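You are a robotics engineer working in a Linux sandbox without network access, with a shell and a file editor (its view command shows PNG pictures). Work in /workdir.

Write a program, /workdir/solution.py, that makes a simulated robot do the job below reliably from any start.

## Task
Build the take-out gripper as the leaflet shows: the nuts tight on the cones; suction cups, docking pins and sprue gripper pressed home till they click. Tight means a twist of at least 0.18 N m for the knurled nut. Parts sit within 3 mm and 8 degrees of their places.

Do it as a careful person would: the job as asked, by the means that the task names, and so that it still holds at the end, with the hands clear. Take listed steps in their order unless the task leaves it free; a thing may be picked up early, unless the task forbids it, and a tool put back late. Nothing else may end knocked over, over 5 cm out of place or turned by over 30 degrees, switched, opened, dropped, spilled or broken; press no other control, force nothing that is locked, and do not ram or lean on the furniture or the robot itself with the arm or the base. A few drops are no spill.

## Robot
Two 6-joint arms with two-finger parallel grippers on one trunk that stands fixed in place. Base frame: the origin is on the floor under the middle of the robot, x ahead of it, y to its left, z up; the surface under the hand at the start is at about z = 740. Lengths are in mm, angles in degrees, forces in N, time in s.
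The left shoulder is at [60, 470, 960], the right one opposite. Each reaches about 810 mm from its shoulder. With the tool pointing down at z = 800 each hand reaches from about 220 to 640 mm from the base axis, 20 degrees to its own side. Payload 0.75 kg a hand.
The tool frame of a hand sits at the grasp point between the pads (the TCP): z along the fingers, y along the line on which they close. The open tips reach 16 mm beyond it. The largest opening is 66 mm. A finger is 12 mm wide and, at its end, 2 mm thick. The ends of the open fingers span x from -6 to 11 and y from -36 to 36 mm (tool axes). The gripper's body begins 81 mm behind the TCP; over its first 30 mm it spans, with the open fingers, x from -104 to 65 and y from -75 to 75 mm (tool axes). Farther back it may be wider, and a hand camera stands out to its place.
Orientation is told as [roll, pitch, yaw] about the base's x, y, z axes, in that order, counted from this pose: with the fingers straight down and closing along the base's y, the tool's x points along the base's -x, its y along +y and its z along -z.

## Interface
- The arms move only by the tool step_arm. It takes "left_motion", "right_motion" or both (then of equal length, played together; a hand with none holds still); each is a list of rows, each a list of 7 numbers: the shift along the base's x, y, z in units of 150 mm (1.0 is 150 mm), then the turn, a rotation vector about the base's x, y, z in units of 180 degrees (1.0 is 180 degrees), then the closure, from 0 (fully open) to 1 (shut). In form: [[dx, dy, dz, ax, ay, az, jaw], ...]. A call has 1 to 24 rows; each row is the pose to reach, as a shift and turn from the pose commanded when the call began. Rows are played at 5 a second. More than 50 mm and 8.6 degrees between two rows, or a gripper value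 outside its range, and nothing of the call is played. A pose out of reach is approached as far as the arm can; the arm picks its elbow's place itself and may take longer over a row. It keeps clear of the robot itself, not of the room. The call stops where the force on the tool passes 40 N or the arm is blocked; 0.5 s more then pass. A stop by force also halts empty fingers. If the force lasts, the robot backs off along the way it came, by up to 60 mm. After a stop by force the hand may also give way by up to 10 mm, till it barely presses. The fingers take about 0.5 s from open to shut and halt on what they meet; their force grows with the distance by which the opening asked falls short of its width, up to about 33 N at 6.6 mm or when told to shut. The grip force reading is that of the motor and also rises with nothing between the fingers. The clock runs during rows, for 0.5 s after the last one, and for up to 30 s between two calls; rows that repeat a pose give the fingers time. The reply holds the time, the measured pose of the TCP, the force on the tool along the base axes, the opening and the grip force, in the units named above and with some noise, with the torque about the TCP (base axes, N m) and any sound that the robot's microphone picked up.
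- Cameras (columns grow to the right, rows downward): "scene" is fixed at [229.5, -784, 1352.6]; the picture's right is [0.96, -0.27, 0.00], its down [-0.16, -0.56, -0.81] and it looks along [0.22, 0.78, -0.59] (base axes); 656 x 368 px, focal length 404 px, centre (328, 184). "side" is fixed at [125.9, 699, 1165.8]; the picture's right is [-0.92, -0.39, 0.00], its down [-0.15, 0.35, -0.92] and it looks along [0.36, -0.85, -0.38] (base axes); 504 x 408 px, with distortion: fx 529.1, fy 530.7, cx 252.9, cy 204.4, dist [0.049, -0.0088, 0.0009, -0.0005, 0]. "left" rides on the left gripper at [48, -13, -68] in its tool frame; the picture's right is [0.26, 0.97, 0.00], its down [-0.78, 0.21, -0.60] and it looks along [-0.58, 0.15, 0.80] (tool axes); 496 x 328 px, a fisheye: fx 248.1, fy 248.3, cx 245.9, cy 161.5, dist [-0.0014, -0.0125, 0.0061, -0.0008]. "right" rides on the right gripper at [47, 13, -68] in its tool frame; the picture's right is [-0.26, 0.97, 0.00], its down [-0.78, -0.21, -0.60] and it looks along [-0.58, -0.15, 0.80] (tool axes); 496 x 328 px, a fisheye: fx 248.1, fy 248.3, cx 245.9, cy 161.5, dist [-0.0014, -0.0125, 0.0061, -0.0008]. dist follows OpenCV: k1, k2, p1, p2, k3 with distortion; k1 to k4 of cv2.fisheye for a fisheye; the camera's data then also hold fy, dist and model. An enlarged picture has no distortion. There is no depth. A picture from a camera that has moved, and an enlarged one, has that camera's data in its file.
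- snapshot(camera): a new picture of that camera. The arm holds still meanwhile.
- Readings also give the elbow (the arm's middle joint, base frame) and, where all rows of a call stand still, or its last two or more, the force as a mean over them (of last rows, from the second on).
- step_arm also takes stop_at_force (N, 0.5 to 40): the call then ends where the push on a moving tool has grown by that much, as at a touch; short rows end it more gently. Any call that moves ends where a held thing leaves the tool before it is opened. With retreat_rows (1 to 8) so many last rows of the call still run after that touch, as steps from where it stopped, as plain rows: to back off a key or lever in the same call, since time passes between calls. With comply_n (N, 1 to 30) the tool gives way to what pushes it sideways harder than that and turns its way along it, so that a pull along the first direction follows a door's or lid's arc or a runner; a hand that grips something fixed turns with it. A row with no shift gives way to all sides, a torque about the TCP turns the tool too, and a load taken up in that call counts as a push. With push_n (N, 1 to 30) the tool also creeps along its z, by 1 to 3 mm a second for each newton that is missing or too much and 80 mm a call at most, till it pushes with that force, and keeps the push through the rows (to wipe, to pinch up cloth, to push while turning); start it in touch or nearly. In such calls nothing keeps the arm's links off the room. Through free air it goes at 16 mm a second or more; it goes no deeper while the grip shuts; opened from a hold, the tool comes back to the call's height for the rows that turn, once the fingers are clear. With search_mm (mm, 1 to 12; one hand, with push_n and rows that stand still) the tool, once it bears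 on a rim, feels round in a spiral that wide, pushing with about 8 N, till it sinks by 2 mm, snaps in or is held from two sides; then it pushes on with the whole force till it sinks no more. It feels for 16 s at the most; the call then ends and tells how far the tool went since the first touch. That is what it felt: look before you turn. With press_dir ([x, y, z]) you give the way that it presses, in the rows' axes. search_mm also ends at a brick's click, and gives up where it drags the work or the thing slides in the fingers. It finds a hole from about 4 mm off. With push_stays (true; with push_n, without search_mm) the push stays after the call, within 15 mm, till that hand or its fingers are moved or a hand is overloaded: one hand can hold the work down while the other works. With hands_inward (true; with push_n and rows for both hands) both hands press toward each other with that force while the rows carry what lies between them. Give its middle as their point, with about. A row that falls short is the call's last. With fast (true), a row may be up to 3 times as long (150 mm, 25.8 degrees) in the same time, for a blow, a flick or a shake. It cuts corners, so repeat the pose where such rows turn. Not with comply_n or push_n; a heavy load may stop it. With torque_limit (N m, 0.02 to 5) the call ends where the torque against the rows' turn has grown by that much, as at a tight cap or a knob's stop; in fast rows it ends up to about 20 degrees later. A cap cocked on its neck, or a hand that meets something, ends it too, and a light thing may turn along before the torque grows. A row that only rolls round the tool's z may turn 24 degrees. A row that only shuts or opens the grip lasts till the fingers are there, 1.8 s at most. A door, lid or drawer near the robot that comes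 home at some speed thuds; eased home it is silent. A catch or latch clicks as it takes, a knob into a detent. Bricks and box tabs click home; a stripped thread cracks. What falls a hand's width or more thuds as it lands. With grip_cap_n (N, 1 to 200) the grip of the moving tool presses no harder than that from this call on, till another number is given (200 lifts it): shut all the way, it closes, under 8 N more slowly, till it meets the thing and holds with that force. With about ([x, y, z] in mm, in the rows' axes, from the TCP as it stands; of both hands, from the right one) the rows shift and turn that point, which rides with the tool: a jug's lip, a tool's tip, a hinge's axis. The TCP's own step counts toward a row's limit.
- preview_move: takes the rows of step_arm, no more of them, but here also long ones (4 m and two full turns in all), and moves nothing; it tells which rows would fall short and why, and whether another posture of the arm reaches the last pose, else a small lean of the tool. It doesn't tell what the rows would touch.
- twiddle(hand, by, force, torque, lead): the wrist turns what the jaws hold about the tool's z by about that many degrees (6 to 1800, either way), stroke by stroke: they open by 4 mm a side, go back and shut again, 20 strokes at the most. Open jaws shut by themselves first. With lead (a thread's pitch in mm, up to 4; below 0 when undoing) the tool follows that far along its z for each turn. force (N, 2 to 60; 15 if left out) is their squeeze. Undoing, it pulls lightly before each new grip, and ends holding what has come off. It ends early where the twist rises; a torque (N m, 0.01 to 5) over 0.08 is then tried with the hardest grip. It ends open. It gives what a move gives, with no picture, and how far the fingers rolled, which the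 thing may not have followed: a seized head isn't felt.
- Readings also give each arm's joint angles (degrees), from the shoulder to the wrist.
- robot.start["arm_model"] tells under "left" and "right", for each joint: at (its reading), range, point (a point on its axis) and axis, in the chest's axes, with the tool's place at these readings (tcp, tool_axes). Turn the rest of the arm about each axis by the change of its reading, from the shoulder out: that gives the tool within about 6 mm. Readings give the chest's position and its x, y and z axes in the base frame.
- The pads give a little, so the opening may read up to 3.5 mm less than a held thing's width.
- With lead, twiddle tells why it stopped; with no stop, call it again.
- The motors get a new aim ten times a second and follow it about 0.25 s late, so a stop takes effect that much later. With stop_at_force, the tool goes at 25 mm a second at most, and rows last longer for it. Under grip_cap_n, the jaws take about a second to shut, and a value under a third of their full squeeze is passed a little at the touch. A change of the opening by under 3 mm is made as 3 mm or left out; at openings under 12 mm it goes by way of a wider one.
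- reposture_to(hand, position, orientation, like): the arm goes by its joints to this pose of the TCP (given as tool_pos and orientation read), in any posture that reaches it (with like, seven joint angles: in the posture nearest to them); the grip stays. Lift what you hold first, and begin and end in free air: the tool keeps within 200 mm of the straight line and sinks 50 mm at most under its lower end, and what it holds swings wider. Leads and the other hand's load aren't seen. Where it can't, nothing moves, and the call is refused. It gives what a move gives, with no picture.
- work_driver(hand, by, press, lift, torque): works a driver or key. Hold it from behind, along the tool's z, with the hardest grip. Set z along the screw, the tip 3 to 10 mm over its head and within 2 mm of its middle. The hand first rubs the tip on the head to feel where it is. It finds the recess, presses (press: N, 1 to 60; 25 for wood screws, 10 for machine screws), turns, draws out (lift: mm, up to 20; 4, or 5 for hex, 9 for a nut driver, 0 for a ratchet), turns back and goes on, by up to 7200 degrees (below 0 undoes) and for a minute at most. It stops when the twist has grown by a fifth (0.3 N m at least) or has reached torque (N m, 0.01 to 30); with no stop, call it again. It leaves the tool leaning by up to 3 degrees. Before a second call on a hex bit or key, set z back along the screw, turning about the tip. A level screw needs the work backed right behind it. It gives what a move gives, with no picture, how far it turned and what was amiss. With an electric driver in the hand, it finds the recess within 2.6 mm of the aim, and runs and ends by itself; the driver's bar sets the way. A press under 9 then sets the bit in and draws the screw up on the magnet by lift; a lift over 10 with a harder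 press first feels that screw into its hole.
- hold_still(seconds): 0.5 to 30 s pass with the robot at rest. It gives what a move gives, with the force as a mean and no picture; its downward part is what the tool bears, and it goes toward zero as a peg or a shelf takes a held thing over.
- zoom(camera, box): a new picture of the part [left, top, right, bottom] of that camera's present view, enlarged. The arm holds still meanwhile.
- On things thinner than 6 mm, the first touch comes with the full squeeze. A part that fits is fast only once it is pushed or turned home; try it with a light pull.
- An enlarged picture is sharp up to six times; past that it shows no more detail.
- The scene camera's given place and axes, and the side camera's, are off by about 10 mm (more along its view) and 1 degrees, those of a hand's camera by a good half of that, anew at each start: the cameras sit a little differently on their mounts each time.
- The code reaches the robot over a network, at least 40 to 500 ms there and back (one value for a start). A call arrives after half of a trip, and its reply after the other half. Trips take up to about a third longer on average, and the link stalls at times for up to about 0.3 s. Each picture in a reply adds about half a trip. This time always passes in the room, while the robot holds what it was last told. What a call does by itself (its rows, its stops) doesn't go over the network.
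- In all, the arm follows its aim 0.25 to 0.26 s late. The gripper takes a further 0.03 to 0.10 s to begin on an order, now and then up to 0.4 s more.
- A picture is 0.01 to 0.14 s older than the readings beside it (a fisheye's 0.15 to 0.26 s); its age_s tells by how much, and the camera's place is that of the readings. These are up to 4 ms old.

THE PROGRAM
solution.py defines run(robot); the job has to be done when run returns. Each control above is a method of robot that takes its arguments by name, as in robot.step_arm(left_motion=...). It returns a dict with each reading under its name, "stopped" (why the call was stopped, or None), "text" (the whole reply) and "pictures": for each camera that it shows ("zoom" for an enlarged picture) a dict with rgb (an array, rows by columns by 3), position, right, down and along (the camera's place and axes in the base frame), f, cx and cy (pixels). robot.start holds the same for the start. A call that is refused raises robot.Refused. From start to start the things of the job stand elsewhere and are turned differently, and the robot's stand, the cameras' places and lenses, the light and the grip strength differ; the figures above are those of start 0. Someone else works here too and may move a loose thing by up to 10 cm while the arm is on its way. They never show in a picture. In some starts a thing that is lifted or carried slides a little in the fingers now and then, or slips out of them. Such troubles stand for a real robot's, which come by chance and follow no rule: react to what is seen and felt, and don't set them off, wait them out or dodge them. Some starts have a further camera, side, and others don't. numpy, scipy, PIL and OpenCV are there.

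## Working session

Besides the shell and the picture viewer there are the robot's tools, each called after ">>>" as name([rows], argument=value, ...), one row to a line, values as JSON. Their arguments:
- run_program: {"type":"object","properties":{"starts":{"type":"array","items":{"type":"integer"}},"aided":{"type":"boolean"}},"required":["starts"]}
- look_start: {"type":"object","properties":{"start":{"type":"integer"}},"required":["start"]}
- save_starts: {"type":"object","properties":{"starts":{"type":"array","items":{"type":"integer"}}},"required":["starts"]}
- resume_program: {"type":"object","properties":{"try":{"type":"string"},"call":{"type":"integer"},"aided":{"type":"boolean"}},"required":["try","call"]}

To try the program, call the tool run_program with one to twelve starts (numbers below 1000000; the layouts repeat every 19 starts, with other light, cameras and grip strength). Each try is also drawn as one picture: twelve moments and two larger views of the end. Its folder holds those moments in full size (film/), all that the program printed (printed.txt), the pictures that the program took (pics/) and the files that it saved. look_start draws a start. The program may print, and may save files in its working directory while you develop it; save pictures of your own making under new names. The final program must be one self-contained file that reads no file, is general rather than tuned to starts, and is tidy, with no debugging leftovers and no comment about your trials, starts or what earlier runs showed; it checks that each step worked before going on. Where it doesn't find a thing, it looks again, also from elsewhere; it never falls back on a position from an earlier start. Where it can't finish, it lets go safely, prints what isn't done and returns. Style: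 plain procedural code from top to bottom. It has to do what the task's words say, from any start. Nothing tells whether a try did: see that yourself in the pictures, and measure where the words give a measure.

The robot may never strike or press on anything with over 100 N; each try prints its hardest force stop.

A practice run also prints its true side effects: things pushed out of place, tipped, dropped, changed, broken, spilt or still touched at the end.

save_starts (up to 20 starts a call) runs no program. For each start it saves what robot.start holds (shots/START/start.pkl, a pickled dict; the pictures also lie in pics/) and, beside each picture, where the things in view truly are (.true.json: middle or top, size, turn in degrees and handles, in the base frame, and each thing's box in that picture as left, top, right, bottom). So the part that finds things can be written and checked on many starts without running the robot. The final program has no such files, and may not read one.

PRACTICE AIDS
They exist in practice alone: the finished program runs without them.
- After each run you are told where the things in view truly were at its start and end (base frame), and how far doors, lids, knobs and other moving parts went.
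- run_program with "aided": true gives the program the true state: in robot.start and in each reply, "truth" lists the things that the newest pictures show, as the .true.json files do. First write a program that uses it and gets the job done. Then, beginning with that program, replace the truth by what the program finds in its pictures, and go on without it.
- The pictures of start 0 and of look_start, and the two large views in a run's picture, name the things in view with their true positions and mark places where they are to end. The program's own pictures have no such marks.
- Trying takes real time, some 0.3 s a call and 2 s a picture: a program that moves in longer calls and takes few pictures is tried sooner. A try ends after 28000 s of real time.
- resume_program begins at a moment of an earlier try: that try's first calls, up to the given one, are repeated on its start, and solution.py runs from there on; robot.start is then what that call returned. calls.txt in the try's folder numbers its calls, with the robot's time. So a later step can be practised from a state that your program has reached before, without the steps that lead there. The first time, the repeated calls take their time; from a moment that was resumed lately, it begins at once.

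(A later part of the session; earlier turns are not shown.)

View /workdir/v/a.png

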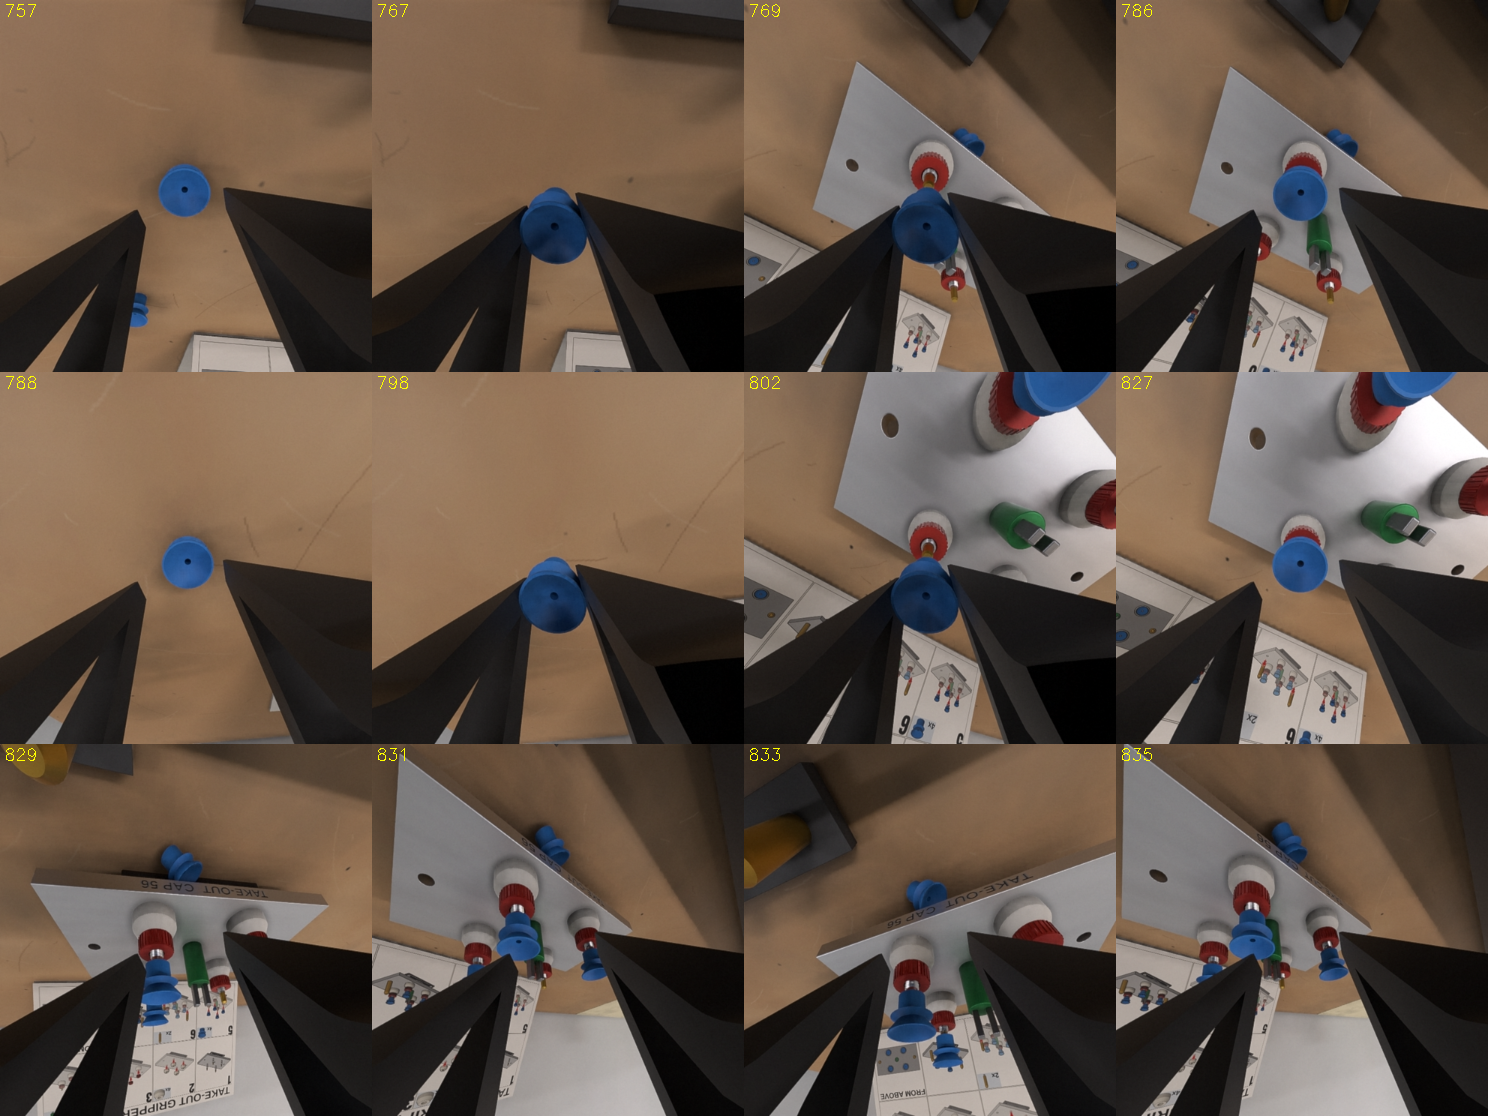

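```bash
cd /workdir && python3 - <<'EOF'
import glob,os,cv2,numpy as np
fs=sorted(glob.glob('runs/040_start1051/pics/*_zoom.png'),key=lambda f:int(os.path.basename(f).split('_')[0]))
fs=[f for f in fs if 648<int(os.path.basename(f).split('_')[0])<735][:20]
ims=[]
for f in fs:
    im=cv2.resize(cv2.imread(f),(300,300)); cv2.putText(im,os.path.basename(f)[:-9],(4,16),0,.55,(0,255,255),1); ims.append(im)
while len(ims)%5: ims.append(ims[0]*0)
cv2.imwrite('v/a.png',np.vstack([np.hstack(ims[i:i+5]) for i in range(0,len(ims),5)]))
EOF
ls runs/040_start1048/film | tr '\n' ' '
```

```text
00_0s.png 01_63s.png 02_128s.png 03_209s.png 04_328s.png 05_503s.png 06_700s.png 07_918s.png 08_1133s.png 09_1395s.png 10_1716s.png 11_2008s.png 
```

View /workdir/v/a.png

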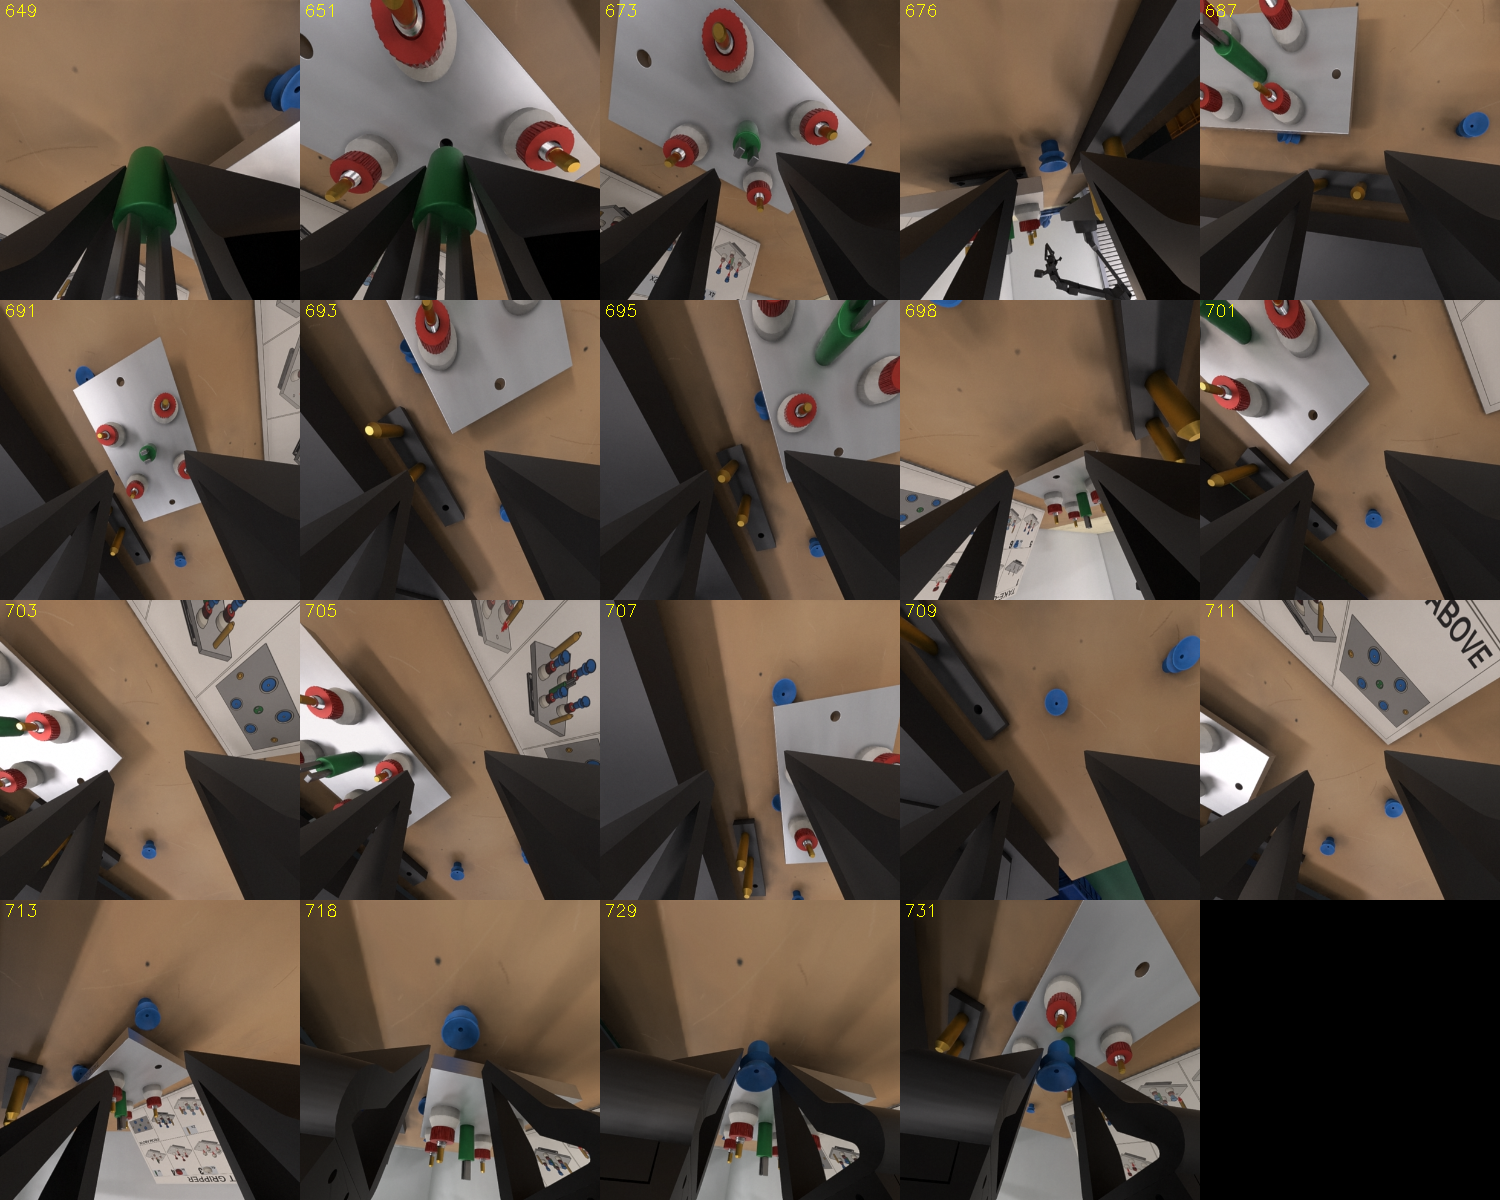

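```bash
cd /workdir && python3 - <<'EOF'
import glob,os,cv2,numpy as np
ims=[]
for s in range(1048,1058):
    f=sorted(glob.glob(f'runs/040_start{s}/film/*.png'))[-1]; im=cv2.imread(f); im=cv2.resize(im,(500,int(500*im.shape[0]/im.shape[1])),interpolation=cv2.INTER_AREA); cv2.putText(im,str(s),(4,16),0,.55,(0,255,255),1); ims.append(im)
    ns=sorted(int(os.path.basename(f).split('_')[0]) for f in glob.glob(f'runs/040_start{s}/pics/*_zoom.png'))
    groups=[[ns[0]]]
    for a,b in zip(ns,ns[1:]):
        if b-a<=5: groups[-1].append(b)
        else: groups.append([b])
    print(s,len(ns),[(g[0],len(g)) for g in groups if len(g)>=3])
H=max(i.shape[0] for i in ims); ims=[cv2.copyMakeBorder(i,0,H-i.shape[0],0,0,0) for i in ims]
while len(ims)%3: ims.append(ims[0]*0)
cv2.imwrite('v/a.png',np.vstack([np.hstack(ims[i:i+3]) for i in range(0,len(ims),3)]))
EOF
cmp solution.py runs/040_start1057/solution.py && echo same
```

```text
1048 125 [(6, 21), (563, 5)]
1049 121 [(6, 21), (444, 3), (460, 3), (553, 5), (639, 3), (655, 4)]
1050 130 [(6, 21), (325, 3), (726, 3), (742, 4)]
1051 126 [(6, 20), (385, 3), (401, 3), (493, 4), (584, 3), (600, 4), (687, 13), (827, 5)]
1052 138 [(8, 21), (294, 3), (1228, 4)]
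1053 122 [(6, 21), (228, 3), (290, 3), (398, 3), (414, 3), (494, 3), (510, 3)]
1054 124 [(6, 21), (781, 6)]
1055 124 [(6, 21), (278, 3), (368, 3), (384, 3), (472, 4), (493, 3), (578, 5), (872, 4)]
1056 129 [(6, 21), (644, 6)]
1057 123 [(6, 21), (286, 3), (400, 3)]
same
```

View /workdir/v/a.png

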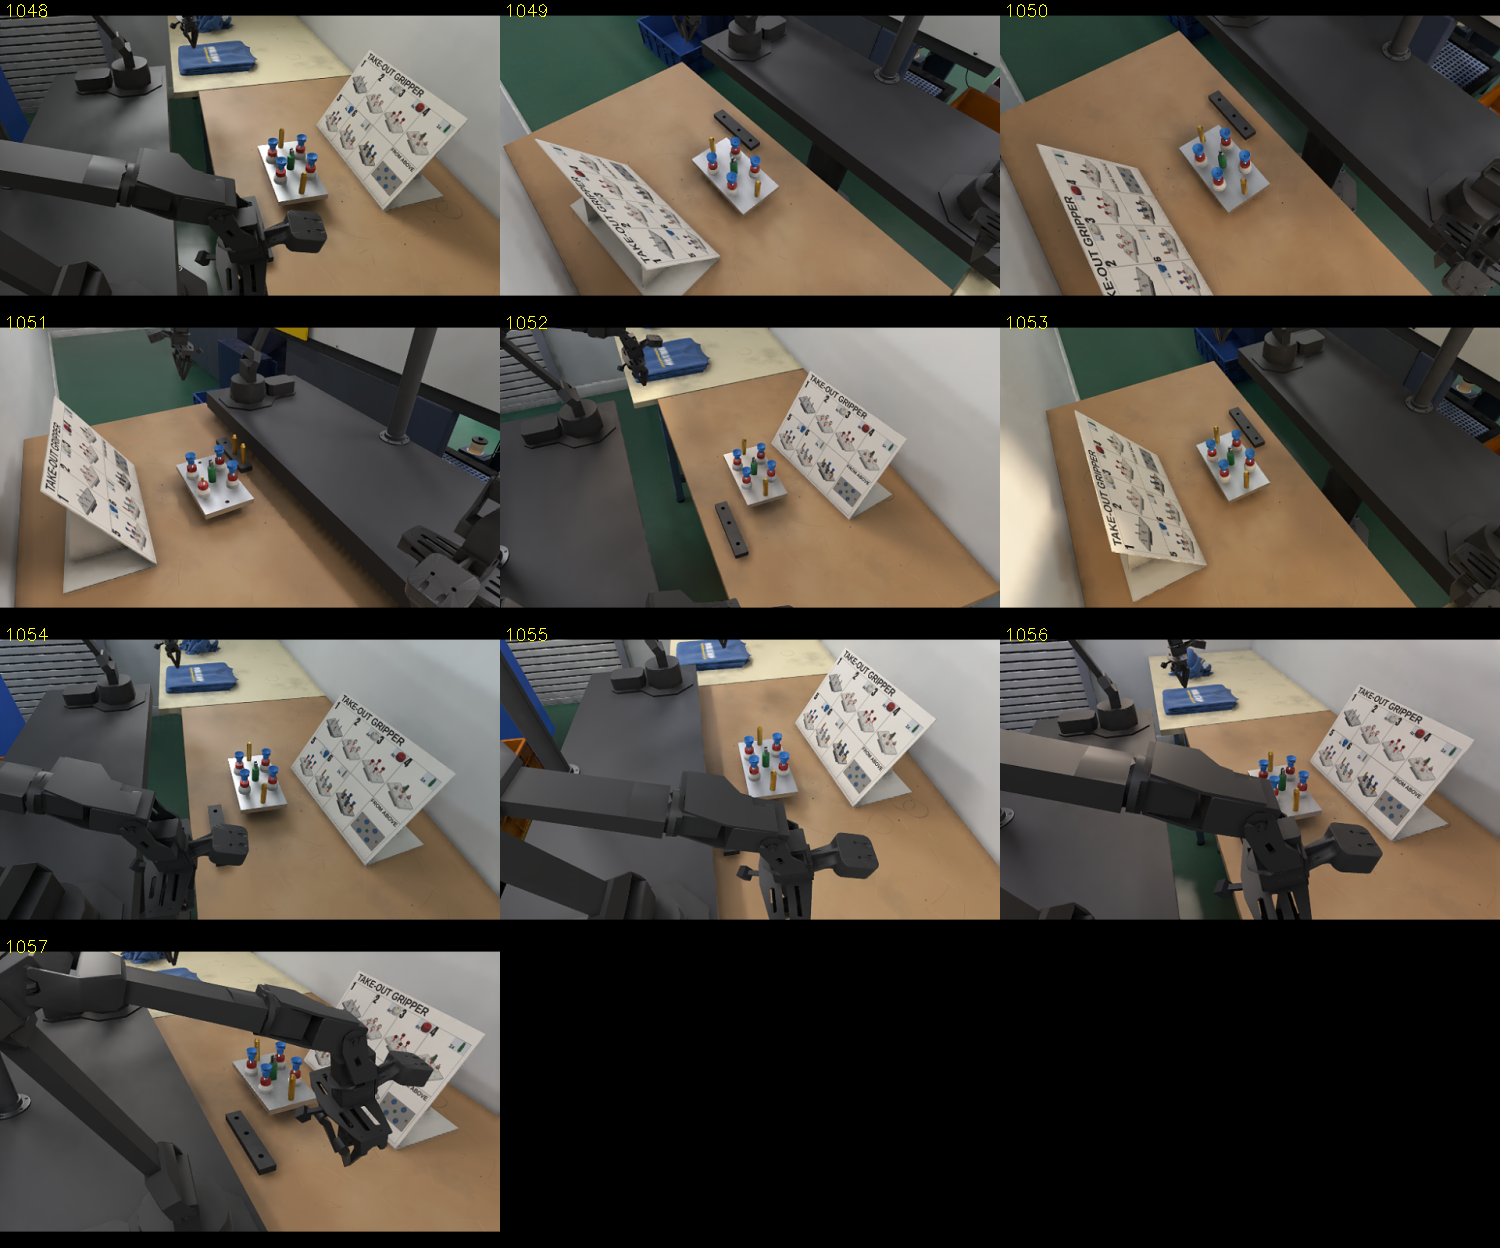

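```bash
cd /workdir && python3 - <<'EOF'
import glob,os,cv2,numpy as np
rows=[]
for s,n0 in ((1048,563),(1049,553),(1052,1228),(1054,781),(1055,872),(1056,644)):
    ns=sorted(int(os.path.basename(f).split('_')[0]) for f in glob.glob(f'runs/040_start{s}/pics/*_zoom.png')); i=ns.index(n0); ims=[]
    for n in (ns+[ns[-1]]*8)[i-2:i+6]:
        im=cv2.resize(cv2.imread(f'runs/040_start{s}/pics/{n:03d}_zoom.png'),(220,220),interpolation=cv2.INTER_AREA); cv2.putText(im,f'{s} {n}',(4,14),0,.45,(0,255,255),1); ims.append(im)
    rows.append(np.hstack(ims))
cv2.imwrite('v/a.png',np.vstack(rows))
EOF
python3 chk.py | grep -v shadow; grep -n -E "^import|^from" solution.py; grep -n -i -E "#.*(start [0-9]|trial|run [0-9])" solution.py; head -12 solution.py
```

```text
unused top ['run']
attrs never read set()
lines 2468 longest [120, 120, 120, 119, 119, 119, 119, 119] over120 0
[]
6:from types import SimpleNamespace
8:import cv2
9:import numpy as np
10:from scipy.optimize import linear_sum_assignment
11:from scipy.spatial.transform import Rotation
"""Builds the take-out gripper: cones, knurled nuts, sprue gripper, suction cups, docking pins.

Lengths are in mm and angles in radians.  Poses are true poses in the base frame: the arms'
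readings are corrected by a model that is fitted to pictures of the base plate as the work goes on.
"""
from types import SimpleNamespace

import cv2
import numpy as np
from scipy.optimize import linear_sum_assignment
from scipy.spatial.transform import Rotation
```

View /workdir/v/a.png

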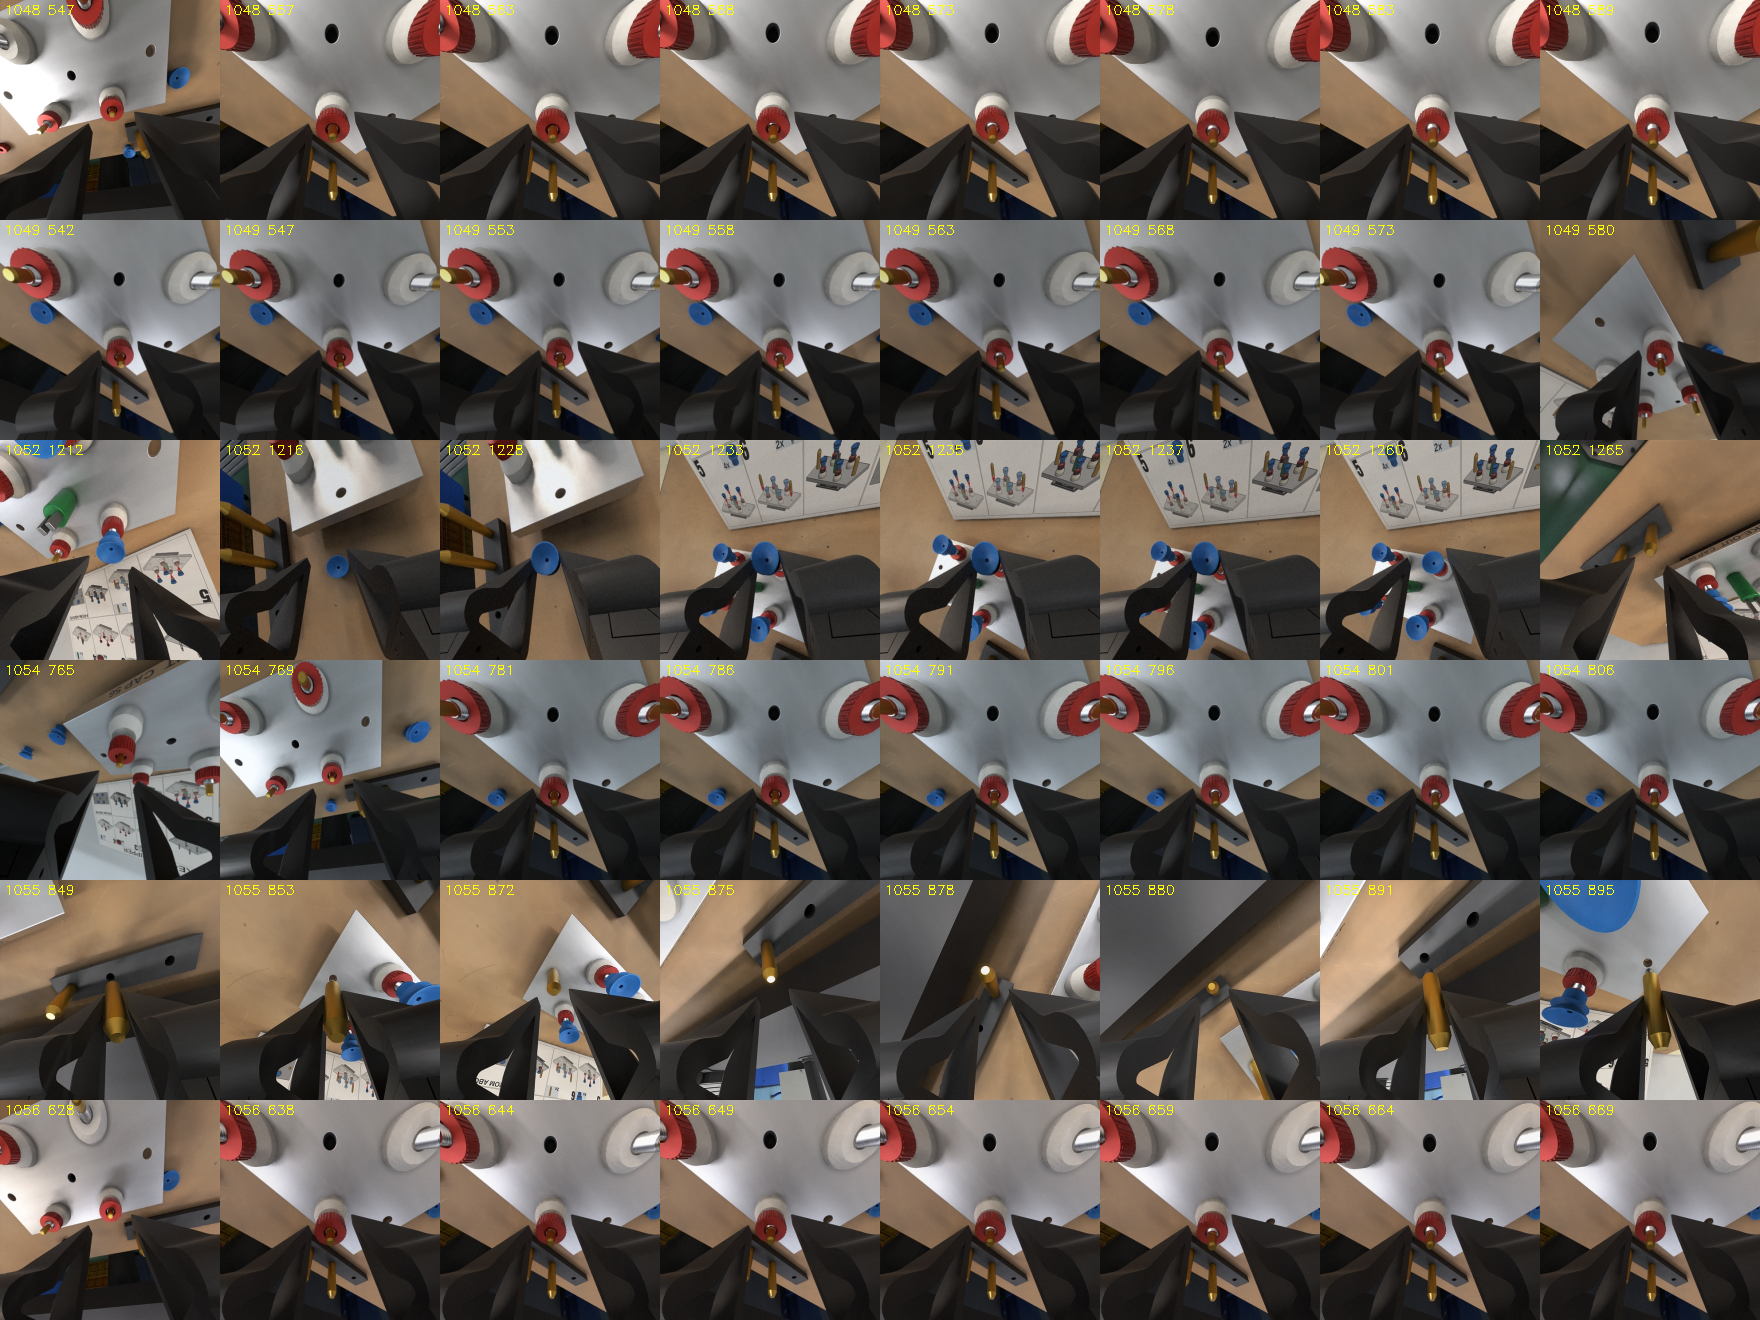

